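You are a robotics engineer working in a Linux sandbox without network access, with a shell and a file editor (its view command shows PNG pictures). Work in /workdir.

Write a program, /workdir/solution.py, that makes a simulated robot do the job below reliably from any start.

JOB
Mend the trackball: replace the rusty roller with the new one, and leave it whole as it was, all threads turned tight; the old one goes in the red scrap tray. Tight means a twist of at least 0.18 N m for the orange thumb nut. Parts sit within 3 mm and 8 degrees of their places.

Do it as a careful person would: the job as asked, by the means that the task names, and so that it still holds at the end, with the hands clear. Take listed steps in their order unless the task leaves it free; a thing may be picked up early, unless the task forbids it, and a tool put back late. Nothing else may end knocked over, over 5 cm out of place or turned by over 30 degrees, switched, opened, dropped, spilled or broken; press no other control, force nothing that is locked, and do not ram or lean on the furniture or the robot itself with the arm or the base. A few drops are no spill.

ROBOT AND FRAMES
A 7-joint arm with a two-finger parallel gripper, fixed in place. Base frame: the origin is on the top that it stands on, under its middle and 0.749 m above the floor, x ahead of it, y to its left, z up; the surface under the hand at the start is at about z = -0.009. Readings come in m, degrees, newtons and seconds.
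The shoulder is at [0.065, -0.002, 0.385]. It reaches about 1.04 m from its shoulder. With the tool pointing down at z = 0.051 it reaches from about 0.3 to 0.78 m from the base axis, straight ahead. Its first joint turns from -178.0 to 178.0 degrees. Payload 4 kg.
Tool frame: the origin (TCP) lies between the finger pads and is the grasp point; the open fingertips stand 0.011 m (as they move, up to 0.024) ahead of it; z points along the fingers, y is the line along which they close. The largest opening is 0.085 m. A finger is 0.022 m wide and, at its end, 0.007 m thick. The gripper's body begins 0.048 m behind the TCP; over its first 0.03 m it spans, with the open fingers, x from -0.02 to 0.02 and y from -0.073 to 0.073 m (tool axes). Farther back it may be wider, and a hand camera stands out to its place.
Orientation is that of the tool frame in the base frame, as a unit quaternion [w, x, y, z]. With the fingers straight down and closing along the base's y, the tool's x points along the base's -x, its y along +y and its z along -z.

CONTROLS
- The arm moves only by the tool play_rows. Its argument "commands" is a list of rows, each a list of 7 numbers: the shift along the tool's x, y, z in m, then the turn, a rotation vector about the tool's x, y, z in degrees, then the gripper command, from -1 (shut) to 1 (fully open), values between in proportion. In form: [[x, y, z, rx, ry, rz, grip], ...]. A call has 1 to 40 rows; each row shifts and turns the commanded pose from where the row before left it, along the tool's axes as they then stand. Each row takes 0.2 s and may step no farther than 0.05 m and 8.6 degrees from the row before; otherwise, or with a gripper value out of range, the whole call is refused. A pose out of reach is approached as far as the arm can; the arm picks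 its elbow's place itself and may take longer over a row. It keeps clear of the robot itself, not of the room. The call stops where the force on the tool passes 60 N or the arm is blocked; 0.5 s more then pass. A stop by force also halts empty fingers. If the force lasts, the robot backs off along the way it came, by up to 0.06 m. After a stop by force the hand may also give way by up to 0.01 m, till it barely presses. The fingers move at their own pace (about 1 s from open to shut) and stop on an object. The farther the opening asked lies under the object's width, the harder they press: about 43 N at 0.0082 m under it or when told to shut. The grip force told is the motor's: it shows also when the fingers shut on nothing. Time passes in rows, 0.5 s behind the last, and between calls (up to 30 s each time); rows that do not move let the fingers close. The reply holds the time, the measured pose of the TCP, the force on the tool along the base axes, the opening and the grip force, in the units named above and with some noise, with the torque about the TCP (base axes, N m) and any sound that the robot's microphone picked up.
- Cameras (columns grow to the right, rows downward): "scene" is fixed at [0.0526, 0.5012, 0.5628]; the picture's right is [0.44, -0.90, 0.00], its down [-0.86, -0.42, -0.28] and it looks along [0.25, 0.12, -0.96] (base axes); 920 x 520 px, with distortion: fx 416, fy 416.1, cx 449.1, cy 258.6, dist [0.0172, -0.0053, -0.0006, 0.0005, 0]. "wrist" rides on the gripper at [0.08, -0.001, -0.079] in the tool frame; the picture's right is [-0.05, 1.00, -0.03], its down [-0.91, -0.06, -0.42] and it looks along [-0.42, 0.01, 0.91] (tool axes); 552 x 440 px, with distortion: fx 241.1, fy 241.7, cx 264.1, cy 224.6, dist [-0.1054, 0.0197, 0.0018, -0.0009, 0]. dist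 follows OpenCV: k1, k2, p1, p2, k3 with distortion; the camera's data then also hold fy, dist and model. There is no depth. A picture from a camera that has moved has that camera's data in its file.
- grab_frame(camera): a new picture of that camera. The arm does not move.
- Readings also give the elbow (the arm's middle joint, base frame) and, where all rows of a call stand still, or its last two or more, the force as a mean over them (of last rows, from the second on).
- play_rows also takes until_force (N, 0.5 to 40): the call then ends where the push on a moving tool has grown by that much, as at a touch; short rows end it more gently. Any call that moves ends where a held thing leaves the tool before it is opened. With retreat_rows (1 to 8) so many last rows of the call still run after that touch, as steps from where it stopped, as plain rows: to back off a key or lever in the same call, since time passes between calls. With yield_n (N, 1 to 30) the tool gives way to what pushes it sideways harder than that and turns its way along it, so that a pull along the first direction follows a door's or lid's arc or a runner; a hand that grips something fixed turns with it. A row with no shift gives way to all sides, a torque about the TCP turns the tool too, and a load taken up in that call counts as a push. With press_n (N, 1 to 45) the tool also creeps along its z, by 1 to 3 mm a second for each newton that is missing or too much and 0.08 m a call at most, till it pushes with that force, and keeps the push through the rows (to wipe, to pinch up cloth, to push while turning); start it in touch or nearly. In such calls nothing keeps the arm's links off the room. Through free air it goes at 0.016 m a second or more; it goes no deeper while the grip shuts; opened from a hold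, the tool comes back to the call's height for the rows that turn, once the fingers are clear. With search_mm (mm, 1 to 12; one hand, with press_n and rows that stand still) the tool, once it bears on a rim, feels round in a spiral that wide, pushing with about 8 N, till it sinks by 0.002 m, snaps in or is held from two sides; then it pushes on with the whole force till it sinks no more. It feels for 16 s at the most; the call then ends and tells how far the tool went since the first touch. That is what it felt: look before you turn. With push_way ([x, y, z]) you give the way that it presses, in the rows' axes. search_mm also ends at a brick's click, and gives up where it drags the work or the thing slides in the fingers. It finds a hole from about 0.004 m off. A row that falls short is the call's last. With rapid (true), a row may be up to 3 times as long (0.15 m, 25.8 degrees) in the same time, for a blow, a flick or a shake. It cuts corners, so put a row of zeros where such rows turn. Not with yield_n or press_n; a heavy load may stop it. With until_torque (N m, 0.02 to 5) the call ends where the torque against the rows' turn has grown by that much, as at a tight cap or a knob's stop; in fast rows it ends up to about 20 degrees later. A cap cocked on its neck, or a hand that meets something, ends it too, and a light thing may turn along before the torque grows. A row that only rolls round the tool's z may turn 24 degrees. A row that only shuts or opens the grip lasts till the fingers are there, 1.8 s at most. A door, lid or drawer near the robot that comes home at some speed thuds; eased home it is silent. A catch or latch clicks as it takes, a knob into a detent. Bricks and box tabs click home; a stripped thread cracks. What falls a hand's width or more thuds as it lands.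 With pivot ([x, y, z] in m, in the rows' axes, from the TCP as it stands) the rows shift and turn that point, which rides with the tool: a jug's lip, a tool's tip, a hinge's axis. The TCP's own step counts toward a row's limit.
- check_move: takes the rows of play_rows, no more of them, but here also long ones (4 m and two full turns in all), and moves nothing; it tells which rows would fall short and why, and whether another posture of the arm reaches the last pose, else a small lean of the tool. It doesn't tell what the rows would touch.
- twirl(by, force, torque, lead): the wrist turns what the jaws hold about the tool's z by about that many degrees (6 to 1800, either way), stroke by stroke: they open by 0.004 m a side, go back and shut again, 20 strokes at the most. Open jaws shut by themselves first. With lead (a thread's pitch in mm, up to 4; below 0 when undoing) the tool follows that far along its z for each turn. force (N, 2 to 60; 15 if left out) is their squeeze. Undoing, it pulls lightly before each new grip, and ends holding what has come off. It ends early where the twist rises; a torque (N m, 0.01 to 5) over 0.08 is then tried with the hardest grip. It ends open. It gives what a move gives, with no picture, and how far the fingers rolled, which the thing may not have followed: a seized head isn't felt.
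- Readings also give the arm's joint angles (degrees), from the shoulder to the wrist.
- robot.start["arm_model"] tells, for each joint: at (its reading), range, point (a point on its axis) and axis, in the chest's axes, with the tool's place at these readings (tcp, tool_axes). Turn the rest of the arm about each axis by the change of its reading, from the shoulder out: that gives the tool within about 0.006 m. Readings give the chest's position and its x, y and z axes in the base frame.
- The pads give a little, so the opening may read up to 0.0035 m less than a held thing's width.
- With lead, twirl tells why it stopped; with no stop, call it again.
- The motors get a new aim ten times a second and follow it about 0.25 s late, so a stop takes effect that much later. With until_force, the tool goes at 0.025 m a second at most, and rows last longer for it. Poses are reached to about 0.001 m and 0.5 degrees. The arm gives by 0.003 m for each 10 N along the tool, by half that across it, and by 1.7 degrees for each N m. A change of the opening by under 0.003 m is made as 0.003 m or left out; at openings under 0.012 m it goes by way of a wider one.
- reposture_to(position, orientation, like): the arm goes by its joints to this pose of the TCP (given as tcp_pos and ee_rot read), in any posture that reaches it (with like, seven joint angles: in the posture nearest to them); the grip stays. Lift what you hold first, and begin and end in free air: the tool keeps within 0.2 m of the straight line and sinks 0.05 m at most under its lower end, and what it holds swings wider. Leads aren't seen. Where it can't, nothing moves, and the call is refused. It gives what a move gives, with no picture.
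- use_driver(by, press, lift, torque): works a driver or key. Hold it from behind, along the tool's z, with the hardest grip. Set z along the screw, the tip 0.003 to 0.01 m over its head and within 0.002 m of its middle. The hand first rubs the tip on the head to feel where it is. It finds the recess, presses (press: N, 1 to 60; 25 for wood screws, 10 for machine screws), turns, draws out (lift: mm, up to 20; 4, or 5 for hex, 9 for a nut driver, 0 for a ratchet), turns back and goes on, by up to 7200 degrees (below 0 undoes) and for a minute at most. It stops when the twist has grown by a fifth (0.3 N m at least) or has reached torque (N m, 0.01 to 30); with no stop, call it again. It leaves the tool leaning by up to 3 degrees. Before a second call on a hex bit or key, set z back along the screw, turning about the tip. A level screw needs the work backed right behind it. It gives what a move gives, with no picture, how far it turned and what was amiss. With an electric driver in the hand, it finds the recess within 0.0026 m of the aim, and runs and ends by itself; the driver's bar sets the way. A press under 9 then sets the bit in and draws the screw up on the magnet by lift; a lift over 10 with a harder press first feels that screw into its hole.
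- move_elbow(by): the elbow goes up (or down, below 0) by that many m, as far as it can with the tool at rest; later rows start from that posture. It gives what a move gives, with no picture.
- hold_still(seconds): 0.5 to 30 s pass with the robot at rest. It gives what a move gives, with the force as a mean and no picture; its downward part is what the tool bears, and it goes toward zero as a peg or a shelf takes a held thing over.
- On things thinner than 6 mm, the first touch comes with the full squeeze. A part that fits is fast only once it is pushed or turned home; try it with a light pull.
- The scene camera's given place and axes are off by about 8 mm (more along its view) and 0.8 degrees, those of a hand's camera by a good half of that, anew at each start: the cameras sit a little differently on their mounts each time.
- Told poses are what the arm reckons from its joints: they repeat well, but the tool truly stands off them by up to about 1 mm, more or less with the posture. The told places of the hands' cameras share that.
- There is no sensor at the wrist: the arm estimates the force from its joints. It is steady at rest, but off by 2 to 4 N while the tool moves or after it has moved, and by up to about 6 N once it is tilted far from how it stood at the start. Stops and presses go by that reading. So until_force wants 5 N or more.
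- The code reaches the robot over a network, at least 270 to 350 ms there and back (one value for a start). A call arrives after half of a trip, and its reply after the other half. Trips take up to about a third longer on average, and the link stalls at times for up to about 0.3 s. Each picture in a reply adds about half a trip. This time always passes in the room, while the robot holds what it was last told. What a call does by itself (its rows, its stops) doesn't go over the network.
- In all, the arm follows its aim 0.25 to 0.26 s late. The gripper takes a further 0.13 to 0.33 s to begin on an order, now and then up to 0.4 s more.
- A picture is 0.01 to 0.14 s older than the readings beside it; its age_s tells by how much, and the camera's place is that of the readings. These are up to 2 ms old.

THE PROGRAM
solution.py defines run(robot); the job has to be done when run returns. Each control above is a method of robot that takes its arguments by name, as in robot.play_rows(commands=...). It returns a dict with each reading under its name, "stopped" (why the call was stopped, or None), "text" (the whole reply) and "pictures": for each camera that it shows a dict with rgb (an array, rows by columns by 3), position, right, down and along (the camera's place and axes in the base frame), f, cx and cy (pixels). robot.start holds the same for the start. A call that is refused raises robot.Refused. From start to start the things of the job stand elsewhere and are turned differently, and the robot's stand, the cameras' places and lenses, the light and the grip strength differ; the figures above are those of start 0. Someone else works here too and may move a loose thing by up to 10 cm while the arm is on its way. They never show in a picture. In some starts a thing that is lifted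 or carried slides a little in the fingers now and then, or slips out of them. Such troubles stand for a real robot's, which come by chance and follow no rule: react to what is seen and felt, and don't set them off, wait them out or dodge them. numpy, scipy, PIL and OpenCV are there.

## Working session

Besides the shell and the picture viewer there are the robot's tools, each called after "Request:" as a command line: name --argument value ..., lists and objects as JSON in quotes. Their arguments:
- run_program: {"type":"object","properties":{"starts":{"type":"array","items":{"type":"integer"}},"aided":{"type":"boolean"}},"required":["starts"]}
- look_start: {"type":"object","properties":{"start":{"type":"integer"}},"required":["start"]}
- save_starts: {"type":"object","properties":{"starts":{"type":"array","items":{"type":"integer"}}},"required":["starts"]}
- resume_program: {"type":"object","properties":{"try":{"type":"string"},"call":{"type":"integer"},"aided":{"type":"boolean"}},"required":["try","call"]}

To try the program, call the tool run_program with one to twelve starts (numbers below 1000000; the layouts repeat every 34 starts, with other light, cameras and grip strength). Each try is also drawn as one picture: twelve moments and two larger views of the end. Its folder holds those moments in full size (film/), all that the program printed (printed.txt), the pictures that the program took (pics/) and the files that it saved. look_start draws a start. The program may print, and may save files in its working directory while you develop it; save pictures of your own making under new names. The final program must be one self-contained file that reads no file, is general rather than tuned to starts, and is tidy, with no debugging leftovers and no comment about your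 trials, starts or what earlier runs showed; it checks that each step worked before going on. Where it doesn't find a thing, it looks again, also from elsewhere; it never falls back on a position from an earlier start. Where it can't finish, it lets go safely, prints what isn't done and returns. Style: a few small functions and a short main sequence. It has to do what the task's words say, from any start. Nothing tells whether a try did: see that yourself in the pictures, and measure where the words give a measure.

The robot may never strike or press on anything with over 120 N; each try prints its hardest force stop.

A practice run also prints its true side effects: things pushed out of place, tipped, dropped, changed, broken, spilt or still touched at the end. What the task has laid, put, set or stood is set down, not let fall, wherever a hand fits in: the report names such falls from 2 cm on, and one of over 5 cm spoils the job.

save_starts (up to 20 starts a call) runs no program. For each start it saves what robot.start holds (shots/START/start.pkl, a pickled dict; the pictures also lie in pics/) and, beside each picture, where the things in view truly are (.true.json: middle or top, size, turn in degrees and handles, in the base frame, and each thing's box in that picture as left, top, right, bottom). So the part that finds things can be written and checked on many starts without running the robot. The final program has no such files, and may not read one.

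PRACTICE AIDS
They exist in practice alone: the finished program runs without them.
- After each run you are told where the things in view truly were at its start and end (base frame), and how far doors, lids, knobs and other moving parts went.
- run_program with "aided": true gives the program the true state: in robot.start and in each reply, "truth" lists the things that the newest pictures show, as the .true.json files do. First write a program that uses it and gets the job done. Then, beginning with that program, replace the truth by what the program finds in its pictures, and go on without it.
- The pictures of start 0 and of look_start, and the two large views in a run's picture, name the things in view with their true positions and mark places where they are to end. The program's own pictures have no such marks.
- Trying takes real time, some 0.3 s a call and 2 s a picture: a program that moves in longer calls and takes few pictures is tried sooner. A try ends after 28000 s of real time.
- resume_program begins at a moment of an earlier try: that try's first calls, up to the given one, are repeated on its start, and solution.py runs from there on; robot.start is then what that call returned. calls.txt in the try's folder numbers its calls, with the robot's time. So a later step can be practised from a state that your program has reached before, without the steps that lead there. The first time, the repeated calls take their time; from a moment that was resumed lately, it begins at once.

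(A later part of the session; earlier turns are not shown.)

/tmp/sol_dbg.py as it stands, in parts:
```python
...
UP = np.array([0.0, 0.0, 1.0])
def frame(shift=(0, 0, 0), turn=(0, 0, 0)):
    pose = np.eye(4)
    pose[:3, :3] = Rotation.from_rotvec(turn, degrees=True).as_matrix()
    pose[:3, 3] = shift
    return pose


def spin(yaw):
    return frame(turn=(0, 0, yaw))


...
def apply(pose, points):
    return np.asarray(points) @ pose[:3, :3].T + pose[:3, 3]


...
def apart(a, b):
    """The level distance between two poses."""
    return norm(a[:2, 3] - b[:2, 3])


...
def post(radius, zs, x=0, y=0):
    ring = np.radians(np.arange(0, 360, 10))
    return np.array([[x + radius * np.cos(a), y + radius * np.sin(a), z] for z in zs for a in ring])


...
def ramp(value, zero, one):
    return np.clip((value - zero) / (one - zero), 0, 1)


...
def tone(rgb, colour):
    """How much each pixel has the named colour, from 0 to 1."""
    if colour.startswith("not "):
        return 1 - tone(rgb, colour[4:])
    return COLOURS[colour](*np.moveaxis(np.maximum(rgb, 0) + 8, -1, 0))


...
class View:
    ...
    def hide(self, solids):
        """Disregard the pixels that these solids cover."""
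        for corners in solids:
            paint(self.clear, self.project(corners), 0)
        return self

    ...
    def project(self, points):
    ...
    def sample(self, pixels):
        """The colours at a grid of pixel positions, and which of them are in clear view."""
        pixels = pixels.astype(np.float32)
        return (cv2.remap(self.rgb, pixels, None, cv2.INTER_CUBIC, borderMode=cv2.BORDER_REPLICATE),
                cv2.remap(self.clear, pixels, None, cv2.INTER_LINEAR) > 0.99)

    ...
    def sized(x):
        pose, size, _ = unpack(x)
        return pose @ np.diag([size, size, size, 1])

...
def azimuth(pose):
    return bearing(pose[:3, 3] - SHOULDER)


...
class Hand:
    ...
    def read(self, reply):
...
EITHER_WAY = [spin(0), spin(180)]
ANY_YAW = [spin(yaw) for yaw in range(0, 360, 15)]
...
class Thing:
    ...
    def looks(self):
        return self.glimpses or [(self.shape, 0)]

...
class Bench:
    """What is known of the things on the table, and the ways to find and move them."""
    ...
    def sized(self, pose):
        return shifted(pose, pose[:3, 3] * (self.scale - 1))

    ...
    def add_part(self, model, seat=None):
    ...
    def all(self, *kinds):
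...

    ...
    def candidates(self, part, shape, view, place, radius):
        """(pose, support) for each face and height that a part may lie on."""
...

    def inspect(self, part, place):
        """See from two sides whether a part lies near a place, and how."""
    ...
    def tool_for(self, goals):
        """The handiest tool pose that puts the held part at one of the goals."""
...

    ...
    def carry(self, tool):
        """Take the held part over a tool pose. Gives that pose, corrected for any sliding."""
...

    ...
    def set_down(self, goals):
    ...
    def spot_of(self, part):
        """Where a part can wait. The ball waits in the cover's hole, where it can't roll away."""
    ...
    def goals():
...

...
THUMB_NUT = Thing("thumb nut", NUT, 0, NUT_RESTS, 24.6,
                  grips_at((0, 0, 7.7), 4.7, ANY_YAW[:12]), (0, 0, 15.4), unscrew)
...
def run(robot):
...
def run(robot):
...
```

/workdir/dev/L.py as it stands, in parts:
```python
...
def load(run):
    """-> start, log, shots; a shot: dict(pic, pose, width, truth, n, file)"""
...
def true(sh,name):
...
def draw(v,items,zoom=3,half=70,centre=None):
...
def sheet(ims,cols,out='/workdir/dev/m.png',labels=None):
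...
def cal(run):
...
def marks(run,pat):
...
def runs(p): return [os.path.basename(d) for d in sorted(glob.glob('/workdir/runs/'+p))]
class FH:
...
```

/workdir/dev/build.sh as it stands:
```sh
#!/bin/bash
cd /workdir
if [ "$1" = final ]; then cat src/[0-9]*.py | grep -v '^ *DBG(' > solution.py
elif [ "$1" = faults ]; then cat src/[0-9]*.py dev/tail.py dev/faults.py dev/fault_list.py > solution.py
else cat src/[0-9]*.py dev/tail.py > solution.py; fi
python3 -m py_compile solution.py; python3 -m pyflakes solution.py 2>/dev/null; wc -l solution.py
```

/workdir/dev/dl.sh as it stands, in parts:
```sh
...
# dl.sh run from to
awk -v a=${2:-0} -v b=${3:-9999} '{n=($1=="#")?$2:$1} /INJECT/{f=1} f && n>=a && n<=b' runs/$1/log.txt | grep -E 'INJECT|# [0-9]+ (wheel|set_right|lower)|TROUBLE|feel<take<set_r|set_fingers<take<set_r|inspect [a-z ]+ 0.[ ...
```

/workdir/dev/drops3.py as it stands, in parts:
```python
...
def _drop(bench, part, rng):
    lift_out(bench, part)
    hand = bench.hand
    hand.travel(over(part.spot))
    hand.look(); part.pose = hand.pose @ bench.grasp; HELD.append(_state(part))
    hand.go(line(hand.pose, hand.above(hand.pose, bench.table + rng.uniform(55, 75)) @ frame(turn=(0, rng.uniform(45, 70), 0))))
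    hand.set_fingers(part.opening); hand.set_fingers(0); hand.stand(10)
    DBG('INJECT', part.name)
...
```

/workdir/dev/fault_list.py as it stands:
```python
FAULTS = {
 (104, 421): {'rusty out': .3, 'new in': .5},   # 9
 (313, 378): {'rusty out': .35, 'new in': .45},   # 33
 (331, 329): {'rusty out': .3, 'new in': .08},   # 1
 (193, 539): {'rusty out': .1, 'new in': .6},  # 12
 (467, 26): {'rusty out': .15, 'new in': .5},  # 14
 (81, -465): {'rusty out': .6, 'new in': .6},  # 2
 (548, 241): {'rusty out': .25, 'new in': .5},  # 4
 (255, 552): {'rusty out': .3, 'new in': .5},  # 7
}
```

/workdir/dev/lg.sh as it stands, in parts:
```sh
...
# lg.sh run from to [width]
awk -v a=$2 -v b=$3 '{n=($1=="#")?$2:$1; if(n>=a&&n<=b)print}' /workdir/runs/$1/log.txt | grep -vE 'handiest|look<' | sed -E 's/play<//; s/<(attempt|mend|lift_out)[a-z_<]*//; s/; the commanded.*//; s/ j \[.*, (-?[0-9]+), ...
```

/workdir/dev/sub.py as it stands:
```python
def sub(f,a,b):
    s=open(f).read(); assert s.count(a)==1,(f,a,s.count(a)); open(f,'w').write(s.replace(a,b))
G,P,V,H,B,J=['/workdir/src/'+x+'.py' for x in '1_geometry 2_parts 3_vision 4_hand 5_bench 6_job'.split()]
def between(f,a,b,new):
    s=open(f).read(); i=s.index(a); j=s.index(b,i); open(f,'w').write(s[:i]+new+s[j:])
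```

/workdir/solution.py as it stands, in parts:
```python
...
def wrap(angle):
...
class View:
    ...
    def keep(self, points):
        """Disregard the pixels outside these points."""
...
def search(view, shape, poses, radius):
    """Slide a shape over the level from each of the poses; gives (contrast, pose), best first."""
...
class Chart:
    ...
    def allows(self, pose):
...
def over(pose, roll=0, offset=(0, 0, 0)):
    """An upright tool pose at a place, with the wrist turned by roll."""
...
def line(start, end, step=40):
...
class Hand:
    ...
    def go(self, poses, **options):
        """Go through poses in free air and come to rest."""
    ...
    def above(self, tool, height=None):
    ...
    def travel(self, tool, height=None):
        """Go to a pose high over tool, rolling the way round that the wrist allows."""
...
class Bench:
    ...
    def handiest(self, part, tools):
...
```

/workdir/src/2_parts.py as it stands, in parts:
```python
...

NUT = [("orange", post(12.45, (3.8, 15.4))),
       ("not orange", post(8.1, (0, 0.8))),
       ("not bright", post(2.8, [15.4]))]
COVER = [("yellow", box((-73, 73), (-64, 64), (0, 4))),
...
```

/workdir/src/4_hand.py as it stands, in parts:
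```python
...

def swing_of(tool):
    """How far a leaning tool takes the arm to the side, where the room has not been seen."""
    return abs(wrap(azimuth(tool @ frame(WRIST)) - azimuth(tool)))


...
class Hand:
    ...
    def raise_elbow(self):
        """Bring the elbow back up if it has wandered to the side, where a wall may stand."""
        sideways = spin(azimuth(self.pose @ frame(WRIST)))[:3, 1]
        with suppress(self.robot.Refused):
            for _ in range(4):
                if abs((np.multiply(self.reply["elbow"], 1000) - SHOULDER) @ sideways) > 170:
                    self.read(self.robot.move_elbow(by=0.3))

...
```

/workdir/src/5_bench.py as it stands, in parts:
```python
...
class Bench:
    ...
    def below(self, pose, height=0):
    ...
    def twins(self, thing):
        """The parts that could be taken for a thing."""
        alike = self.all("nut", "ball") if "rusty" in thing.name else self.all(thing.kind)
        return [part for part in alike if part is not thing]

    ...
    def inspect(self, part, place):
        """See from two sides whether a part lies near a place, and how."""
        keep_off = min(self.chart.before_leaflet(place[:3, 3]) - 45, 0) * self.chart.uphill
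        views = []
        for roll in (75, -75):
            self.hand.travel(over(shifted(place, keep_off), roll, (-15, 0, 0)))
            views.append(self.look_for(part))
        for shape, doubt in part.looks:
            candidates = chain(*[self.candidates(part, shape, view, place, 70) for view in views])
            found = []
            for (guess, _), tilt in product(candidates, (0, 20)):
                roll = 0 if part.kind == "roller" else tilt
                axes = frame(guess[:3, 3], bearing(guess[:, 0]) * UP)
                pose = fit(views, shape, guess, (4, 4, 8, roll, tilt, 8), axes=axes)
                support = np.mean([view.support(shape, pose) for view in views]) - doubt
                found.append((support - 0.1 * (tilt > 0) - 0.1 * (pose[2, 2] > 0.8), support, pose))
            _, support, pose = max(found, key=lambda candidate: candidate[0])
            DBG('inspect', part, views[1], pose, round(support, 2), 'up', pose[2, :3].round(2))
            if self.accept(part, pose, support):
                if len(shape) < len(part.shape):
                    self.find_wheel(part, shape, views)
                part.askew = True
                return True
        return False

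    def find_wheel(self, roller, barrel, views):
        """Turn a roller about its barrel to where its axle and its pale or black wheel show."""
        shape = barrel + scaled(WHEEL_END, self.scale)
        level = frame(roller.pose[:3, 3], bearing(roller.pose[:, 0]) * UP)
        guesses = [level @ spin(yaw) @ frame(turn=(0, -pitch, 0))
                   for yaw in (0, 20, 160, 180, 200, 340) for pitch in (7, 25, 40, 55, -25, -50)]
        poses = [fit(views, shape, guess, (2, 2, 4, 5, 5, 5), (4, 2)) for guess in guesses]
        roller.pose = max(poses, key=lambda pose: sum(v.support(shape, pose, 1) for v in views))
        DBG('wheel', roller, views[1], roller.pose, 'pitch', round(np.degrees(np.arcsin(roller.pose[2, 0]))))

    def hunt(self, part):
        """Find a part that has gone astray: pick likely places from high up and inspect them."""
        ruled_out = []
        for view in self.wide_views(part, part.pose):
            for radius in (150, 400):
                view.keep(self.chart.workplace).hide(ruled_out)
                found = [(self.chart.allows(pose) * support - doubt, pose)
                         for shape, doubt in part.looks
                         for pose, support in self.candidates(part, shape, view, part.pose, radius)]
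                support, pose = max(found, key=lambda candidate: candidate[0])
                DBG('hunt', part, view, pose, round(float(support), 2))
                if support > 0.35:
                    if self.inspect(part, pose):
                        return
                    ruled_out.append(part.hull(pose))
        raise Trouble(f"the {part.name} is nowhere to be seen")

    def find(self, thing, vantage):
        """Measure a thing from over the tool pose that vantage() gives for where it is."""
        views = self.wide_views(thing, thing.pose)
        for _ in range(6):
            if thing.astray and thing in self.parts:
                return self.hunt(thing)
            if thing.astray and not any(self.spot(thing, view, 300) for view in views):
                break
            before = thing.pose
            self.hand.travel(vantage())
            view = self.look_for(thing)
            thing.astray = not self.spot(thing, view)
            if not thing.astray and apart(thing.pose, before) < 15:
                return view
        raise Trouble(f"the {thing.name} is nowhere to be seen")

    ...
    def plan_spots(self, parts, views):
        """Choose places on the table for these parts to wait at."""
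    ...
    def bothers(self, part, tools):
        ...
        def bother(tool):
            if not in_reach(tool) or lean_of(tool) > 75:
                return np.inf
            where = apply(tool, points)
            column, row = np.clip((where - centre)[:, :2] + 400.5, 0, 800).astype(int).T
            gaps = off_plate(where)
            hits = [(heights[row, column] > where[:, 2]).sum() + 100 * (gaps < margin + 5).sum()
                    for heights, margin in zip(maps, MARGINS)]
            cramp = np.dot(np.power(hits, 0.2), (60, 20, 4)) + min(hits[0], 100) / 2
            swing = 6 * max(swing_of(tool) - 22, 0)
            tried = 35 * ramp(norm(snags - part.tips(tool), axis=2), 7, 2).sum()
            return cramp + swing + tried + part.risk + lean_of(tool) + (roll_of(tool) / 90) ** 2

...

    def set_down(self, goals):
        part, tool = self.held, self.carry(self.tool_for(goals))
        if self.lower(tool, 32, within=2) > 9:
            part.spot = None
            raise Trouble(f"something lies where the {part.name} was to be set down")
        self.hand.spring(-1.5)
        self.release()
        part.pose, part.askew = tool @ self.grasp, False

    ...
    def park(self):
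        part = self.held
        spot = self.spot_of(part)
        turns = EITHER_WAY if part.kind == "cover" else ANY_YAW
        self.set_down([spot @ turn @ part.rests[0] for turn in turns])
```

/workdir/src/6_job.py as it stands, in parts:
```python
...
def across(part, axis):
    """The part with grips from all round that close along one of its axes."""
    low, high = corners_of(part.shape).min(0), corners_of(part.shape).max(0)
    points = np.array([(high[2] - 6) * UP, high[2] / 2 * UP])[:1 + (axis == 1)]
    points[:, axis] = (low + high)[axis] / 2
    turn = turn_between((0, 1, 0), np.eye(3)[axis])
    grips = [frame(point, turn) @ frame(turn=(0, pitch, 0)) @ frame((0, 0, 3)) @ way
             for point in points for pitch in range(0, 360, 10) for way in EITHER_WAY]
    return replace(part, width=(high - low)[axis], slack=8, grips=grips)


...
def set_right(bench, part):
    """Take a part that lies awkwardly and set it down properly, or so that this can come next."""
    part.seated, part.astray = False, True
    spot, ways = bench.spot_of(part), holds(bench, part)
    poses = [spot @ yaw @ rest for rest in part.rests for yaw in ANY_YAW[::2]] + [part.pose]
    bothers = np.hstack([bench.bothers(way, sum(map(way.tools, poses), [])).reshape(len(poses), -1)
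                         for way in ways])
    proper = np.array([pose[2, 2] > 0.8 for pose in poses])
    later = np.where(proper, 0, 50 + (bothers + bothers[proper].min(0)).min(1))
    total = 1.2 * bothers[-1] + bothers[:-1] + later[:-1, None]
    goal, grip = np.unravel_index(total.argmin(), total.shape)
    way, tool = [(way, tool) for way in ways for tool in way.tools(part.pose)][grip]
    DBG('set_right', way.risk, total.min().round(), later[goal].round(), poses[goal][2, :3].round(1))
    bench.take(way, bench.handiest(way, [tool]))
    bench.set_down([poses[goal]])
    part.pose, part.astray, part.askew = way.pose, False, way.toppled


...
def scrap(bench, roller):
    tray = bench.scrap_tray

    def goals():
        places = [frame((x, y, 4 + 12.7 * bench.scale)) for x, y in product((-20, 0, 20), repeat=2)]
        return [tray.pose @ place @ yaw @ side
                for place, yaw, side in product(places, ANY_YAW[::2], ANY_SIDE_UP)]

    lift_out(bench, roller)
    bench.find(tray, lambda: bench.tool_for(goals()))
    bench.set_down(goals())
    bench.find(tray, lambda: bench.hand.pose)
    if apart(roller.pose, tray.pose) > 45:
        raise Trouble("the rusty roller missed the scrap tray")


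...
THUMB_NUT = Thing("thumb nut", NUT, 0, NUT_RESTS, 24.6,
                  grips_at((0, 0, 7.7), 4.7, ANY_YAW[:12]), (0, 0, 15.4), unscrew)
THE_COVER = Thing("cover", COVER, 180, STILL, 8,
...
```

```bash
cd /workdir && python3 - <<'E'
exec(open('dev/sub.py').read())
sub(P,'''NUT = [("orange", post(12.45, (3.8, 15.4))),
       ("not orange", post(8.1, (0, 0.8))),
       ("not bright", post(2.8, [15.4]))]''','''KNURL = [("orange", post(12.45, (3.8, 15.4)))]
NUT = KNURL + [("not orange", post(8, (0, 3.8))), ("not bright", post(2.8, [15.4]))]''')
sub(J,'''(0, 0, 15.4), unscrew)''','''(0, 0, 15.4), unscrew,
                  glimpses=[(KNURL, 0.15)])''')
sub(B,'''        alike = self.all("nut", "ball") if "rusty" in thing.name else self.all(thing.kind)
''','''        reddish = thing.kind == "nut" or "rusty" in thing.name
        alike = self.all("nut", "ball") if reddish else self.all(thing.kind)
''')
sub(B,'''                if len(shape) < len(part.shape):
                    self.find_wheel(part, shape, views)
''','''                if part.kind == "nut":
                    self.find_collar(part, views)
                elif len(shape) < len(part.shape):
                    self.find_wheel(part, shape, views)
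''')
sub(B,'''    def find_wheel(self''','''    def find_collar(self, nut, views):
        """Turn a nut end for end if its steel collar gleams at the other end."""
        def paleness(points):
            return np.array([tone(view.sample(view.project(points)[None])[0][0], "pale")
                             for view in views])

        def gleam(pose):
            collar, knurl = (paleness(apply(pose, post(radius, [z]) * self.scale))
                             for radius, z in ((6.5, 1.2), (10.5, 7)))
            hidden = pose[2, 2] > 0.8
            return 0.3 if hidden else collar.max(1).mean() - np.median(knurl)

        ends = nut.pose, nut.pose @ self.sized(frame((0, 0, 19.2), (180, 0, 0)))
        DBG('collar', [(round(end[2, 2], 1), round(float(gleam(end)), 2)) for end in ends])
        nut.pose = max(ends, key=gleam)

    def find_wheel(self''')
sub(B,'''        """Find a part that has gone astray: pick likely places from high up and inspect them."""
        ruled_out = []
''','''        """Find a part however it lies: pick likely places from high up and inspect them."""
        if not part.astray and self.inspect(part, part.pose):
            return
        ruled_out = []
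''')
sub(B,'''            if thing.astray and thing in self.parts:
''','''            if thing.askew or thing.astray and thing in self.parts:
''')
sub(B,'''            swing = 6 * max(swing_of(tool) - 22, 0)
''','''            strain = 6 * max(swing_of(tool) - 22, 0) + 60 * ramp(pitch_of(tool), 25, 40)
''')
sub(B,'cramp + swing + tried','cramp + strain + tried')
sub(H,'''def swing_of(tool):''','''def pitch_of(tool):
    """How far a leaning tool points away from the arm, which bends the wrist over backward."""
    return np.degrees(np.arcsin(tool[:3, 2] @ spin(azimuth(tool))[:3, 0]))


def swing_of(tool):''')
sub(B,'''    def set_down(self, goals):
        part, tool = self.held, self.carry(self.tool_for(goals))
''','''    def set_down(self, tool):
        part, tool = self.held, self.carry(tool)
''')
sub(B,'''        part = self.held
        spot = self.spot_of(part)
        turns = EITHER_WAY if part.kind == "cover" else ANY_YAW
        self.set_down([spot @ turn @ part.rests[0] for turn in turns])''','''        """Set the held part down where it can wait, on the face that it lay on."""
        part = self.held
        spot = self.spot_of(part)
        turns = EITHER_WAY if part.kind == "cover" else ANY_YAW
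        rest = max(part.rests, key=lambda rest: rest[2, :3] @ part.pose[2, :3])
        self.set_down(self.tool_for([spot @ turn @ rest for turn in turns]))''')
sub(J,'bench.set_down(goals())','bench.set_down(bench.tool_for(goals()))')
sub(J,'''    bench.set_down([poses[goal]])
    part.pose, part.astray, part.askew = way.pose, False, way.toppled''','''    bench.set_down(poses[goal] @ inv(bench.grasp))
    part.pose, part.astray, part.askew = way.pose, False, part.kind != "roller"''')
sub(J,'''    points = np.array([(high[2] - 6) * UP, high[2] / 2 * UP])[:1 + (axis == 1)]
''','''    points = np.outer([high[2] - 6, 0.5 * high[2], 0.38 * high[2]][:3 if axis == 1 else 1], UP)
''')
sub(J,'''    for _ in range(4):
        if part.toppled''','''    for _ in range(6):
        if part.toppled''')
E
cat > dev/t_nut.py <<'E'
exec(open('/workdir/dev/L.py').read())
from multiprocessing import Pool
OUT=[]
def DBG(tag,*a):
    if tag=='collar': OUT.append(a[0])
    if tag=='inspect': OUT.append(a[3])
class Ch:
    uphill=np.zeros(3)
    def before_leaflet(s,p): return 999
def one(run):
    st,log,shots=load(run); sc,tz,err=cal(run); S={s['n']:i for i,s in enumerate(shots)}; seen=set()
    for n in marks(run,'inspect thumb'):
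        sh=shots[S[n]-1:S[n]+1]; T=[t for s in sh for t in true(s,'thumb') if t['centre'][2]<tz/1e3+.03]
        if not T or norm(np.multiply(T[0]['centre'][:2],1e3)-sh[1]['pose'][:2,3])>60: continue
        c=np.multiply(T[0]['centre'],1e3); key=tuple((c/8).round())
        if key in seen: continue
        seen.add(key)
        b=Bench(FH()); b.scale,b.table,b.chart=sc,tz,Ch(); nut=b.add_part(THUMB_NUT); nut.pose=frame(c); it=iter(sh); b.hand.look=lambda:view(next(it),err); OUT.clear()
        ok=b.inspect(nut,frame(c+[5,5,0]))
        print(run[-4:],n,ok,OUT,'tilt',T[0]['tilt'],'axis',nut.pose[:3,2].round(1),'err',(apply(nut.pose,(0,0,7.7*sc))-c).round(1),flush=True)
    seen=set()
    for n in sorted(set(marks(run,'hunt thumb'))):
        s=[s for s in shots if s['n']<=n and s['pose'][2,3]>250][-1]; T=[t for t in true(s,'thumb') if t['centre'][2]<tz/1e3+.03]
        if not T or s['n'] in seen: continue
        seen.add(s['n']); c=np.multiply(T[0]['centre'],1e3); v=view(s,err)
        b=Bench(FH()); b.scale,b.table=sc,tz; nut=b.add_part(THUMB_NUT); nut.pose=frame(c+[30,20,0])
        v.hide([post(r,(-10,10))+np.multiply(t['centre'],1e3) for name,r in (('thumb',17),('red ball',35)) for t in true(s,name) if t is not T[0]])
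        F=[(round(sp,2),round(apart(p,frame(c)))) for p,sp in b.candidates(nut,nut.looks[0][0],v,nut.pose,150)]
        print(run[-4:],'wide',s['n'],T[0]['tilt'],'true',max([f for f in F if f[1]<30],default=None),'false',max([f for f in F if f[1]>=30],default=None),flush=True)
if __name__=='__main__':
    with Pool(3) as P: P.map(one,runs(sys.argv[1]+'*'),1)
E
timeout 550 python3 dev/t_nut.py 058 | sed 's/np.float64//g' | sort
```

```text
3085 84 True [(0.85), [((-1.0), 0.55), ((1.0), 0.3)]] tilt 180 axis [ 0. -0. -1.] err [-0.2 -0.4  1.6]
3085 97 True [(0.81), [((-1.0), 0.51), ((1.0), 0.3)]] tilt 180 axis [-0. -0. -1.] err [-0.1 -0.1  0.9]
3085 wide 104 180 true ((1.0), 9) false ((0.0), 36)
3085 wide 141 180 true ((1.0), 9) false ((0.0), 36)
3085 wide 178 180 true ((1.0), 9) false ((0.0), 36)
3085 wide 193 180 true ((1.0), 9) false ((0.0), 36)
3085 wide 80 180 true ((1.0), 11) false ((0.45), 159)
3085 wide 93 180 true ((0.88), 18) false ((0.0), 36)
3086 113 True [(0.85), [((-1.0), 0.66), ((1.0), 0.3)]] tilt 180 axis [ 0. -0. -1.] err [0.  1.1 1.6]
3086 wide 108 180 true ((0.71), 5) false ((0.93), 76)
3086 wide 77 180 true None false ((1.0), 112)
3086 wide 87 180 true None false ((1.0), 113)
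3086 wide 98 180 true None false ((1.0), 119)
3088 103 True [(0.76), [((-1.0), 0.01), ((1.0), 0.3)]] tilt 0 axis [0. 0. 1.] err [-0.3  0.1  0.4]
3088 133 True [(0.8), [((-1.0), -0.0), ((1.0), 0.3)]] tilt 0 axis [-0.  0.  1.] err [0.  0.3 0.1]
3088 163 True [(0.76), [((0.0), 0.31), ((-0.0), 0.89)]] tilt 90 axis [-0.8  0.5 -0. ] err [ 0.2 -0.2 -1.1]
3088 339 True [(0.81), [((-1.0), 0.02), ((1.0), 0.3)]] tilt 0 axis [0. 0. 1.] err [0. 0. 1.]
3088 374 True [(0.75), [((-1.0), 0.59), ((1.0), 0.3)]] tilt 180 axis [ 0. -0. -1.] err [ 0.3 -0.5  2.2]
3088 438 True [(0.71), [((0.0), 0.87), ((-0.0), 0.29)]] tilt 90 axis [ 0.5 -0.9  0. ] err [-0.1 -0.  -1. ]
3088 wide 124 0 true ((1.0), 2) false None
3088 wide 130 0 true ((1.0), 2) false None
3088 wide 196 90 true ((0.89), 7) false None
3088 wide 202 90 true ((0.95), 9) false None
3088 wide 216 90 true ((1.0), 13) false None
3088 wide 240 90 true ((1.0), 21) false ((0.52), 35)
3088 wide 251 90 true ((0.88), 12) false ((0.58), 50)
3088 wide 266 90 true ((1.0), 12) false None
3088 wide 272 90 true ((1.0), 13) false None
3088 wide 365 180 true ((0.82), 6) false None
3088 wide 371 180 true ((0.77), 7) false ((0.0), 36)
```

```bash
cd /workdir && cmp solution.py dev/final_049.py && grep -c find_collar src/5_bench.py && cat > dev/t_x.py <<'E'
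exec(open('/workdir/dev/L.py').read())
def DBG(*a): pass
run='058_start3086'; st,log,shots=load(run); sc,tz,err=cal(run); ims=[]
hi=[view(s,err) for s in shots if s['cam']=='wrist' and s['pose'][2,3]>250][:2]
b=Bench(FH()); b.scale,b.table=sc,tz; b.base.pose=frame((206,-510,tz),(0,0,134)); b.plan_spots([],hi); nut=b.add_part(THUMB_NUT)
for n in (77,87,108):
    s=[s for s in shots if s['n']==n][0]; v=view(s,err); c=np.array([41,-426,2.]); nut.pose=frame(c+[30,20,0])
    v.keep(b.chart.workplace).hide([post(17,(-10,10))+(246,-552,64),post(35,(-10,30))+(206,-510,48)])
    print(n,b.chart.allows(frame(c)),[(round(float(k),2),round(apart(p,frame(c)))) for k,p in search(v,nut.looks[0][0],[b.below(nut.pose)],150)][:6])
    print('  ',sorted([(round(float(sp),2),round(apart(p,frame(c))),bool(b.chart.allows(p))) for p,sp in b.candidates(nut,nut.looks[0][0],v,nut.pose,150)])[::-1][:5])
    ims.append(draw(v,[],zoom=3,half=90,centre=v.project(c)))
sheet(ims,3)
E
python3 dev/t_x.py
```

```text
2
77 True [(0.27, 165), (0.19, 170), (0.17, 194), (0.17, 179), (0.16, 204), (0.16, 215)]
   [(0.5, 147, True), (0.5, 146, True), (0.48, 160, True), (0.47, 170, True), (0.47, 169, True)]
87 True [(0.25, 166), (0.19, 181), (0.18, 219), (0.18, 177), (0.17, 169), (0.17, 195)]
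   [(0.62, 174, True), (0.61, 159, True), (0.59, 170, True), (0.59, 146, True), (0.53, 170, True)]
108 True [(0.25, 7), (0.23, 167), (0.16, 179), (0.16, 176), (0.15, 200), (0.15, 190)]
   [(0.73, 16, True), (0.73, 6, True), (0.71, 36, True), (0.71, 16, True), (0.69, 27, True)]
```

View /workdir/dev/m.png

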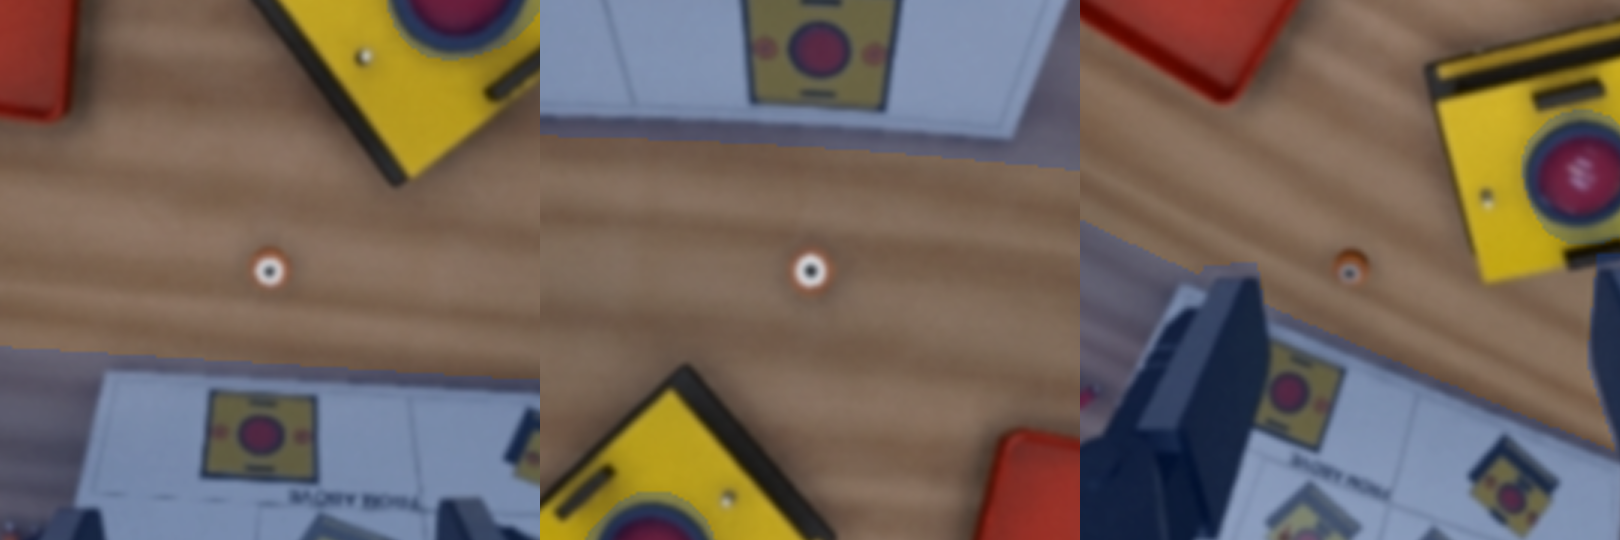

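```bash
cd /workdir && python3 - <<'E'
exec(open('dev/sub.py').read())
sub(P,'''NUT = KNURL + [("not orange", post(8, (0, 3.8))), ("not bright", post(2.8, [15.4]))]''','''COLLAR = [("pale", post(8, (0, 3.8)))]
NUT = KNURL + [("not orange", COLLAR[0][1]), ("not bright", post(2.8, [15.4]))]''')
sub(J,'glimpses=[(KNURL, 0.15)]','glimpses=[(KNURL, 0.15), (COLLAR, 0.4)]')
E
sed -i 's/looks\[0\]/looks[1]/g' dev/t_x.py; python3 dev/t_x.py
python3 - <<'E'
s=open('/workdir/dev/drops3.py').read()
s=s.replace("hand.travel(over(part.spot))","hand.travel(over(part.spot, 90 * np.sign(wrap(azimuth(part.spot) - azimuth(bench.base.pose)) or 1) * SIDE))")
s=s.replace("hand.go(line(hand.pose, hand.above(hand.pose, bench.table + rng.uniform(55, 75)) @ frame(turn=(0, rng.uniform(45, 70), 0))))","""low = hand.above(hand.pose, bench.table + rng.uniform(60, 90)); a = rng.uniform(44, 54)
    tool = bench.handiest(part, [low @ spin(y) @ frame(turn=(0, s * a, 0)) for y in range(0, 360, 15) for s in (-1, 1)])
    hand.travel(tool); hand.go(line(hand.pose, tool))""")
s=s.replace("hand.travel(over(part.spot, 90 * np.sign(wrap(azimuth(part.spot) - azimuth(bench.base.pose)) or 1) * SIDE))","hand.travel(over(part.spot))")
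open('/workdir/dev/drops3.py','w').write(s)
E
dev/build.sh && echo "DROPS = {'thumb nut': 5, 'sensor': 2}" >> solution.py && cat dev/drops3.py >> solution.py && python3 -m py_compile solution.py
```

```text
77 True [(0.25, 2), (0.18, 140), (0.13, 178), (0.13, 147), (0.12, 117), (0.12, 90)]
   [(1.0, 15, True), (1.0, 12, True), (1.0, 11, True), (1.0, 8, True), (1.0, 7, True)]
87 True [(0.25, 0), (0.22, 153), (0.13, 165), (0.13, 149), (0.13, 136), (0.13, 179)]
   [(1.0, 5, True), (1.0, 4, True), (1.0, 4, True), (1.0, 3, True), (1.0, 3, True)]
108 True [(0.21, 115), (0.19, 6), (0.16, 123), (0.16, 69), (0.13, 169), (0.13, 139)]
   [(0.75, 31, True), (0.75, 23, True), (0.75, 19, True), (0.67, 118, True), (0.54, 40, True)]
1661 solution.py
```

Request:
run_program --starts '[3081,3085,3086,3088,3079,3084]' --aided true

```text
start 3081: the program ran to its end; ended at 565 s after 236 calls; force stops 0; side effects: none; picture: runs/059_start3081/film.png
truly, at the start (base frame, m): trackball base middle [0.34, 0.289, 0.028], turned 64.0 degrees; new roller middle [0.222, 0.085, 0.011], turned 23.0 degrees; red ball middle [0.34, 0.289, 0.044], turned 64.0 degrees; trackball cover middle [0.34, 0.289, 0.058], turned 64.0 degrees; orange thumb nut middle [0.315, 0.238, 0.059], turned 64.0 degrees; orange thumb nut middle [0.365, 0.34, 0.059], turned 64.0 degrees; scrap top [0.673, 0.427, -0.004], turned 22.0 degrees; trackball leaflet middle [0.261, 0.537, 0.124], turned 32.0 degrees; spares tray middle [0.203, 0.119, 0.002], turned 23.0 degrees
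truly, at the end (base frame, m): trackball base middle [0.34, 0.289, 0.028], turned 64.0 degrees; new roller middle [0.222, 0.085, 0.011], turned 23.0 degrees; red ball middle [0.34, 0.289, 0.044], turned 64.0 degrees; trackball cover middle [0.34, 0.289, 0.058], turned 64.0 degrees; orange thumb nut middle [0.433, 0.403, -0.001], turned 180.0 degrees; orange thumb nut middle [0.365, 0.34, 0.059], turned 64.0 degrees; scrap top [0.673, 0.427, -0.004], turned 22.0 degrees; trackball leaflet middle [0.261, 0.537, 0.124], turned 32.0 degrees; red scrap tray middle [0.673, 0.427, 0.006], turned 22.0 degrees; spares tray middle [0.203, 0.119, 0.002], turned 23.0 degrees
Stopped, as _drop keeps failing. Not done: open the trackball, swap the roller, close the trackball.
calls 227 real 768 cpu 23

start 3085: the program ran to its end; ended at 526 s after 180 calls; force stops 0; side effects: none; picture: runs/059_start3085/film.png
truly, at the start (base frame, m): trackball base middle [0.294, 0.417, 0.033], turned 82.0 degrees; new roller middle [0.278, 0.139, 0.015], turned 61.0 degrees; red ball middle [0.294, 0.417, 0.048], turned 82.0 degrees; trackball cover middle [0.294, 0.417, 0.062], turned 82.0 degrees; orange thumb nut middle [0.287, 0.361, 0.064], turned 82.0 degrees; orange thumb nut middle [0.302, 0.473, 0.064], turned 82.0 degrees; scrap top [0.282, 0.732, 0.0], turned 107.0 degrees; trackball leaflet middle [-0.047, 0.459, 0.129], turned 85.0 degrees; red scrap tray middle [0.282, 0.732, 0.01], turned 107.0 degrees; spares tray middle [0.242, 0.155, 0.007], turned 61.0 degrees
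truly, at the end (base frame, m): 
nut 1 true/seen 180/180 180/180 None/180 retries 9 then held at []
Stopped, as _drop keeps failing. Not done: open the trackball, swap the roller, close the trackball.
calls 180 real 756 cpu 98

start 3086: the program ran to its end; ended at 522 s after 191 calls; force stops 0; side effects: none; picture: runs/059_start3086/film.png
truly, at the start (base frame, m): trackball base middle [0.205, -0.508, 0.031], turned 134.0 degrees; new roller middle [0.191, -0.81, 0.014], turned 97.0 degrees; red ball middle [0.205, -0.508, 0.048], turned 134.0 degrees; trackball cover middle [0.205, -0.508, 0.062], turned 134.0 degrees; orange thumb nut middle [0.246, -0.551, 0.064], turned 134.0 degrees; orange thumb nut middle [0.165, -0.466, 0.064], turned 134.0 degrees; scrap top [0.199, -0.24, -0.002], turned 84.0 degrees; trackball leaflet middle [-0.134, -0.529, 0.126], turned 90.0 degrees; red scrap tray middle [0.199, -0.24, 0.008], turned 84.0 degrees; spares tray middle [0.152, -0.819, 0.005], turned 97.0 degrees
truly, at the end (base frame, m): trackball base middle [0.205, -0.509, 0.031], turned 133.0 degrees; new roller middle [0.191, -0.81, 0.014], turned 97.0 degrees; red ball middle [0.205, -0.509, 0.048], turned 133.0 degrees; trackball cover middle [0.205, -0.509, 0.062], turned 133.0 degrees; orange thumb nut middle [0.245, -0.551, 0.064], turned 133.0 degrees; orange thumb nut middle [0.099, -0.398, 0.001], turned -170.0 degrees; scrap top [0.199, -0.24, -0.002], turned 84.0 degrees; red scrap tray middle [0.199, -0.24, 0.008], turned 84.0 degrees; trackball leaflet middle [-0.135, -0.528, 0.126], turned 90.0 degrees; orange lead plug middle [-0.195, -0.237, 0.0], turned 90.0 degrees; orange lead plug middle [-0.195, -0.197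, 0.0], turned 90.0 degrees; yellow lead plug middle [-0.193, -0.175, -0.001], turned 90.0 degrees; yellow lead plug middle [-0.193, -0.135, -0.001], turned 90.0 degrees; green lead plug middle [-0.193, -0.113, -0.001], turned 91.0 degrees
nut 1 true/seen 180/180 180/180 retries 9 then held at []
Stopped, as _drop keeps failing. Not done: open the trackball, swap the roller, close the trackball.
calls 190 real 740 cpu 77

start 3088: the program ran to its end; ended at 572 s after 237 calls; force stops 0; side effects: none; picture: runs/059_start3088/film.png
truly, at the start (base frame, m): trackball base middle [0.565, 0.252, 0.04], turned -156.0 degrees; new roller middle [0.807, 0.319, 0.021], turned 171.0 degrees; red ball middle [0.565, 0.252, 0.057], turned -156.0 degrees; trackball cover middle [0.565, 0.252, 0.073], turned -156.0 degrees; orange thumb nut middle [0.623, 0.278, 0.074], turned -156.0 degrees; orange thumb nut middle [0.508, 0.226, 0.074], turned -156.0 degrees; scrap top [0.184, 0.199, 0.003], turned -141.0 degrees; red scrap tray middle [0.184, 0.199, 0.013], turned -141.0 degrees
truly, at the end (base frame, m): trackball base middle [0.565, 0.251, 0.04], turned -155.0 degrees; new roller middle [0.807, 0.319, 0.021], turned 171.0 degrees; red ball middle [0.565, 0.251, 0.057], turned -155.0 degrees; trackball cover middle [0.565, 0.251, 0.073], turned -155.0 degrees; orange thumb nut middle [0.621, 0.278, 0.074], turned -155.0 degrees; orange thumb nut middle [0.677, 0.147, 0.007], turned -23.0 degrees; scrap top [0.184, 0.199, 0.003], turned -141.0 degrees; spares tray middle [0.805, 0.275, 0.011], turned 171.0 degrees; trackball leaflet middle [0.533, -0.098, 0.132], turned -173.0 degrees
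Stopped, as _drop keeps failing. Not done: open the trackball, swap the roller, close the trackball.
calls 228 real 764 cpu 21

start 3079: the program ran to its end; ended at 804 s after 263 calls; force stops 0; side effects: none; picture: runs/059_start3079/film.png
truly, at the start (base frame, m): trackball base middle [0.141, -0.426, 0.033], turned 69.0 degrees; new roller middle [0.208, -0.755, 0.015], turned 130.0 degrees; red ball middle [0.141, -0.426, 0.05], turned 69.0 degrees; trackball cover middle [0.141, -0.426, 0.065], turned 69.0 degrees; orange thumb nut middle [0.12, -0.483, 0.066], turned 69.0 degrees; orange thumb nut middle [0.162, -0.37, 0.066], turned 69.0 degrees; scrap top [0.082, -0.242, -0.002], turned 116.0 degrees
truly, at the end (base frame, m): trackball base middle [0.141, -0.426, 0.033], turned 69.0 degrees; new roller middle [0.208, -0.755, 0.015], turned 130.0 degrees; red ball middle [0.141, -0.426, 0.05], turned 69.0 degrees; trackball cover middle [0.141, -0.426, 0.065], turned 69.0 degrees; orange thumb nut middle [0.238, -0.558, 0.002], turned -146.0 degrees; orange thumb nut middle [0.162, -0.37, 0.066], turned 69.0 degrees; scrap top [0.082, -0.242, -0.002], turned 116.0 degrees; spares tray middle [0.179, -0.785, 0.006], turned 130.0 degrees; red scrap tray middle [0.082, -0.242, 0.009], turned 116.0 degrees; trackball leaflet middle [-0.159, -0.547, 0.127], turned 100.0 degrees
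Stopped, as _drop keeps failing. Not done: open the trackball, swap the roller, close the trackball.
calls 256 real 1034 cpu 130

start 3084: the program ran to its end; ended at 1465 s after 415 calls; force stops 0; side effects: none; picture: runs/059_start3084/film.png
truly, at the start (base frame, m): trackball base middle [0.262, 0.486, 0.031], turned 84.0 degrees; new roller middle [0.2, 0.192, 0.013], turned 86.0 degrees; red ball middle [0.262, 0.486, 0.047], turned 84.0 degrees; trackball cover middle [0.262, 0.486, 0.061], turned 84.0 degrees; orange thumb nut middle [0.256, 0.428, 0.063], turned 84.0 degrees; orange thumb nut middle [0.268, 0.544, 0.063], turned 84.0 degrees; scrap top [0.247, 0.704, -0.003], turned 79.0 degrees; trackball leaflet middle [-0.076, 0.512, 0.126], turned 78.0 degrees; spares tray middle [0.16, 0.191, 0.004], turned 86.0 degrees; red scrap tray middle [0.247, 0.704, 0.006], turned 79.0 degrees
truly, at the end (base frame, m): trackball base middle [0.261, 0.486, 0.031], turned 83.0 degrees; new roller middle [0.2, 0.192, 0.013], turned 86.0 degrees; red ball middle [0.261, 0.486, 0.047], turned 83.0 degrees; trackball cover middle [0.261, 0.486, 0.061], turned 83.0 degrees; orange thumb nut middle [0.279, 0.342, 0.005], turned -91.0 degrees; orange thumb nut middle [0.268, 0.543, 0.063], turned 83.0 degrees; scrap top [0.247, 0.704, -0.003], turned 79.0 degrees; spares tray middle [0.16, 0.191, 0.004], turned 86.0 degrees; red scrap tray middle [0.247, 0.704, 0.006], turned 79.0 degrees; trackball leaflet middle [-0.076, 0.512, 0.126], turned 78.0 degrees
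nut 1 true/seen 180/180 None/180 90/90 90/90 90/90 90/90 90/90 90/90 90/90 90/90 90/90 90/90 retries 9 then held at []
Stopped, as _drop keeps failing. Not done: open the trackball, swap the roller, close the trackball.
calls 415 real 2014 cpu 356
```

```bash
cd /workdir && cp dev/final_049.py solution.py; for r in 3081 3088 3079; do echo == $r; grep -m1 -B4 TROUBLE runs/059_start$r/log.txt | sed -E 's/play<//; s/<(attempt|lift_out)[a-z_<]*//; s/; the commanded.*//; s/ T [-0-9.]+//' | cut -c1-170; done; for r in 3085 3086 3084; do echo == $r; awk '/INJECT/{f=1} f' runs/059_start$r/log.txt | grep -E 'TROUBLE|set_right |handiest|<take|inspect th|lower|<carry' | head -22 | sed -E 's/play<//; s/<(attempt|lift_out|_drop)[a-z_<]*//; s/; the commanded.*//; s/ T [-0-9.]+//; s/\{.*\}//; s/, /,/g; s/out of reach,approached as far as the arm can/OOR/' | cut -c1-170; done
```

```text
== 3081
70 t213 lift_out<_drop 5  [433.5, 402.5, 32.9] F [0.0, 0.3, -0.6] w23.6 j [49, 60, 3, 84, -5, 37, 2]
71 t215 travel<_drop 8  [434.2, 402.8, 141.7] F [-2.9, -0.12, -0.79] w23.6 j [50, 49, 5, 84, -5, 48, 4]
72 look<_drop {'camera': 'wrist'}
  # 72 handiest thumb nut 46 lean 45 roll -59 
  # 72 TROUBLE a move was refused (row 3 steps farther than a row can; nothing moved) 
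== 3088
69 t220 lift_out<_drop 5  [679.5, 149.6, 40.9] F [0.7, 2.4, -0.8] w26.1 j [16, 68, 5, 60, -6, 53, -10]
70 t223 travel<_drop 9  [675.4, 146.6, 148.5] F [-0.24, 2.93, -1.44] w26.1 j [14, 58, 3, 61, -2, 61, 1]
71 look<_drop {'camera': 'wrist'}
  # 71 handiest thumb nut 53 lean 52 roll -91 
  # 71 TROUBLE a move was refused (row 3 steps farther than a row can; nothing moved) 
== 3079
66 t206 lift_out<_drop 5  [237.1, -559.9, 36.5] F [0.6, -1.4, -2.4] w26.1 j [-82, 65, -18, 74, 23, 45, -19]
67 t208 travel<_drop 8  [237.2, -559.6, 144.2] F [0.07, -1.42, -2.62] w26.1 j [-83, 55, -21, 73, 20, 56, -14]
68 look<_drop {'camera': 'wrist'}
  # 68 handiest thumb nut 47 lean 46 roll 76 
  # 68 TROUBLE a move was refused (row 3 steps farther than a row can; nothing moved) 
== 3085
  # 87 inspect thumb nut 0.81 up [ 0.  0. -1.] at [348.3,253.2,4.5] y49 err [-0.7,0.2,1.5] dy97 tilt180
  # 87 set_right 0 254.0 153.0 [-1.  0.  0.] 
  # 87 handiest thumb nut 24 lean 20 roll -172 
88 t288 travel<take<set_right 19  [343.0,247.7,145.0] F [1.0,0.9,-3.4] w32.0 j [62,34,32,140,-115,23,-56]
89 t293 settle<take<set_right 4  [339.6,243.8,41.7] F [0.7,1.7,-1.6] w32.0 j [64,59,36,141,-136,46,-40]
90 t294 settle<take<set_right 2  [338.8,243.0,41.9] F [0.5,2.8,-1.5] w32.0 j [64,59,36,141,-136,46,-39]
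91 t297 feel<take<set_right 7  [344.0,247.6,22.6] F [1.5,3.1,-0.2] w32.0 j [64,62,35,139,-138,48,-39]
92 t298 set_fingers<take<set_right 1  [343.9,247.6,22.8] F [1.43,2.49,-2.25] w0.0 j [64,62,35,139,-139,48,-40]
93 t300 set_fingers<take<set_right 1  [343.9,247.5,22.7] F [1.36,2.48,-2.7] w32.0 j [64,62,35,139,-139,48,-40]
  # 93 TROUBLE the fingers missed the thumb nut 
  # 102 inspect thumb nut 0.85 up [ 0.  0. -1.] at [290.4,278.8,5.0] y38 err [-0.6,-0.2,2.0] dy86 tilt180
  # 102 set_right 0 inf 0.0 [0. 0. 1.] 
  # 102 handiest thumb nut 1 lean 0 roll 77 
103 t363 travel<take<set_right 25  [291.1,278.8,145.7] F [0.3,1.8,-1.2] w32.0 j [56,32,8,122,-10,25,87]
104 t368 settle<take<set_right 4  [289.6,278.8,41.7] F [-0.2,-0.1,-0.5] w32.0 j [52,49,2,123,-11,9,88]
105 t370 settle<take<set_right 2  [290.6,277.9,43.3] F [-1.1,0.4,-0.1] w32.0 j [52,48,2,123,-11,9,88]
106 t371 settle<take<set_right 2  [290.2,279.3,42.0] F [-0.6,0.6,0.2] w32.0 j [52,49,2,123,-10,8,88]
107 t373 feel<take<set_right 6  [290.7,279.5,23.2] F [-1.3,0.9,1.0] w32.0 j [51,52,1,123,-11,6,88]
108 t375 set_fingers<take<set_right 1  [290.7,279.4,23.6] F [-1.32,0.99,1.24] w24.5 j [51,52,1,123,-11,6,88]
109 t384 travel<carry<set_down 40  [309.6,275.5,145.9] F [3.1,6.6,-5.0] w24.5 j [107,89,5,120,-103,-83,-15] OOR: row 33 (row 33: the arm would meet the rob
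110 t385 travel<carry<set_down 17  [309.6,275.5,146.0] F [3.2,6.7,-5.0] w24.5 j [107,89,5,120,-103,-83,-15] OOR: row 1 (row 1: the arm would meet the robot
111 look<check_grasp<carry<set_down<set_right 
== 3086
  # 100 inspect thumb nut 0.85 up [ 0.  0. -1.] at [95.7,-333.8,2.4] y-79 err [-0.3,1.2,1.4] dy-104 tilt180
  # 100 set_right 0 inf 0.0 [0. 0. 1.] 
  # 100 handiest thumb nut 1 lean 0 roll 95 
101 t318 travel<take<set_right 27  [96.1,-333.8,142.8] F [1.3,1.0,0.4] w32.9 j [-118,43,-50,125,57,39,39]
102 t323 settle<take<set_right 4  [95.7,-334.2,39.9] F [0.6,-0.7,1.9] w32.9 j [-105,54,-29,127,84,23,15]
103 t326 feel<take<set_right 7  [95.8,-333.9,21.5] F [1.5,0.5,2.4] w32.9 j [-104,56,-27,127,90,22,9]
104 t327 set_fingers<take<set_right 1  [95.7,-333.8,21.6] F [1.39,0.6,2.53] w24.4 j [-104,56,-27,127,90,22,9]
105 t332 travel<carry<set_down 40  [95.8,-357.6,145.0] F [2.6,1.1,0.9] w24.4 j [-162,86,-67,108,26,48,72] the forearm leant on something,up to 51 N stops so far: 1 stoppe
  # 105 TROUBLE a move ended early (stopped in row 19: the arm was blocked (forearm on something outside)
  # 105 handiest thumb nut 0 lean 0 roll -6 
106 t337 travel<carry<set_down 19  [101.1,-406.5,142.6] F [-0.5,0.2,2.6] w24.4 j [-93,37,-13,113,15,31,-20] stops so far: 1
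107 look<check_grasp<carry<set_down<park<free_hand 
108 t342 settle<lower<set_down 4  [100.8,-407.0,51.6] F [-0.1,-0.2,3.2] w24.4 j [-90,49,-8,114,19,18,-24] stops so far: 1
109 t347 feel<lower<set_down<park 22  [100.8,-407.1,21.8] F [0.6,1.5,2.6] w24.4 j [-89,54,-6,113,20,14,-24] stops so far: 1 stopped in row 18: the force on the tool chang
  # 109 lower thumb nut [ 0.4 -0.3  1.7] 
  # 120 inspect thumb nut 0.83 up [ 0.  0. -1.] at [101.5,-405.7,2.8] y-84 err [0.5,1.3,1.8] dy-8 tilt180
  # 120 set_right 0 840.0 440.0 [-1.  0.  0.] 
  # 120 handiest thumb nut 24 lean 20 roll -179 
121 t406 travel<take<set_right 20  [101.0,-398.6,142.8] F [0.3,-0.9,1.2] w33.1 j [-103,35,-25,134,-62,-16,-115] stops so far: 1
122 t411 settle<take<set_right 4  [99.5,-391.6,40.0] F [-0.6,-1.4,2.2] w33.1 j [-109,60,-33,135,-39,-40,-131] stops so far: 1
123 t413 feel<take<set_right 7  [101.4,-399.0,20.6] F [1.3,-0.5,2.5] w33.1 j [-109,63,-33,133,-38,-41,-130] stops so far: 1
124 t415 set_fingers<take<set_right 1  [101.3,-399.0,20.5] F [1.27,-0.48,2.65] w24.8 j [-109,63,-33,133,-38,-41,-130] stops so far: 1
== 3084
  # 89 inspect thumb nut 0.85 up [ 0.  0. -1.] at [210.7,296.3,1.6] y49 err [-0.3,-0.7,0.6] dy159 tilt180
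  # 89 set_right 0 inf 0.0 [0. 0. 1.] 
  # 89 handiest thumb nut 1 lean 0 roll 76 
90 t307 travel<take<set_right 25  [210.7,296.8,143.9] F [0.7,0.7,1.4] w32.8 j [50,33,-17,127,24,24,52]
91 t312 settle<take<set_right 4  [210.7,296.2,39.0] F [0.0,1.1,3.5] w33.2 j [61,49,-2,128,31,3,46]
92 t314 feel<take<set_right 7  [210.9,296.2,20.7] F [0.2,0.6,2.2] w33.2 j [62,52,0,128,31,0,46]
93 t316 set_fingers<take<set_right 1  [210.8,296.0,20.9] F [0.14,0.58,2.53] w24.8 j [62,52,0,128,31,0,46]
94 t325 travel<carry<set_down 40  [245.3,322.5,143.5] F [0.7,0.2,-0.5] w24.8 j [14,112,-66,49,3,118,-53] OOR: row 36 (row 36: joint 6 at its end (1 is a
95 t326 travel<carry<set_down 19  [244.9,322.7,143.5] F [1.4,0.0,0.0] w24.8 j [14,111,-62,49,0,117,-51] OOR: row 1 (row 1: joint 6 at its end (1 is at 
96 look<check_grasp<carry<set_down<set_right 
97 t328 settle<lower<set_down 16  [245.0,322.6,143.4] F [1.3,0.0,0.2] w24.8 j [14,111,-62,49,0,117,-51] OOR: row 1 (row 1: joint 6 at its end (1 is at 
  # 97 TROUBLE the arm can't get there 
  # 97 handiest thumb nut 0 lean 0 roll 2 
98 t329 travel<carry<set_down 36  [245.9,323.0,143.3] F [1.9,-0.4,0.9] w24.8 j [15,109,-59,49,-2,117,-49] OOR: row 3 (row 3: joint 6 at its end (1 is at 
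99 look<check_grasp<carry<set_down<park<free_hand 
100 t335 settle<lower<set_down 15  [272.4,341.9,52.0] F [0.9,0.2,2.8] w24.8 j [27,61,-47,114,73,42,-62]
101 t340 feel<lower<set_down<park 22  [272.1,342.3,20.6] F [1.2,0.3,3.0] w24.4 j [30,64,-43,114,78,39,-66] stopped in row 18: the force on the tool changed by as much as 
  # 101 lower thumb nut [0.2 0.5 0.4] 
  # 113 inspect thumb nut 0.85 up [ 0.  0. -1.] at [271.7,342.0,1.2] y40
  # 113 set_right 0 385.0 182.0 [-1.  0.  0.] 
  # 113 handiest thumb nut 23 lean 20 roll 162 
114 t404 travel<take<set_right 37  [265.7,337.1,144.2] F [0.79,0.3,2.21] w32.8 j [93,36,38,136,69,-14,85]
```

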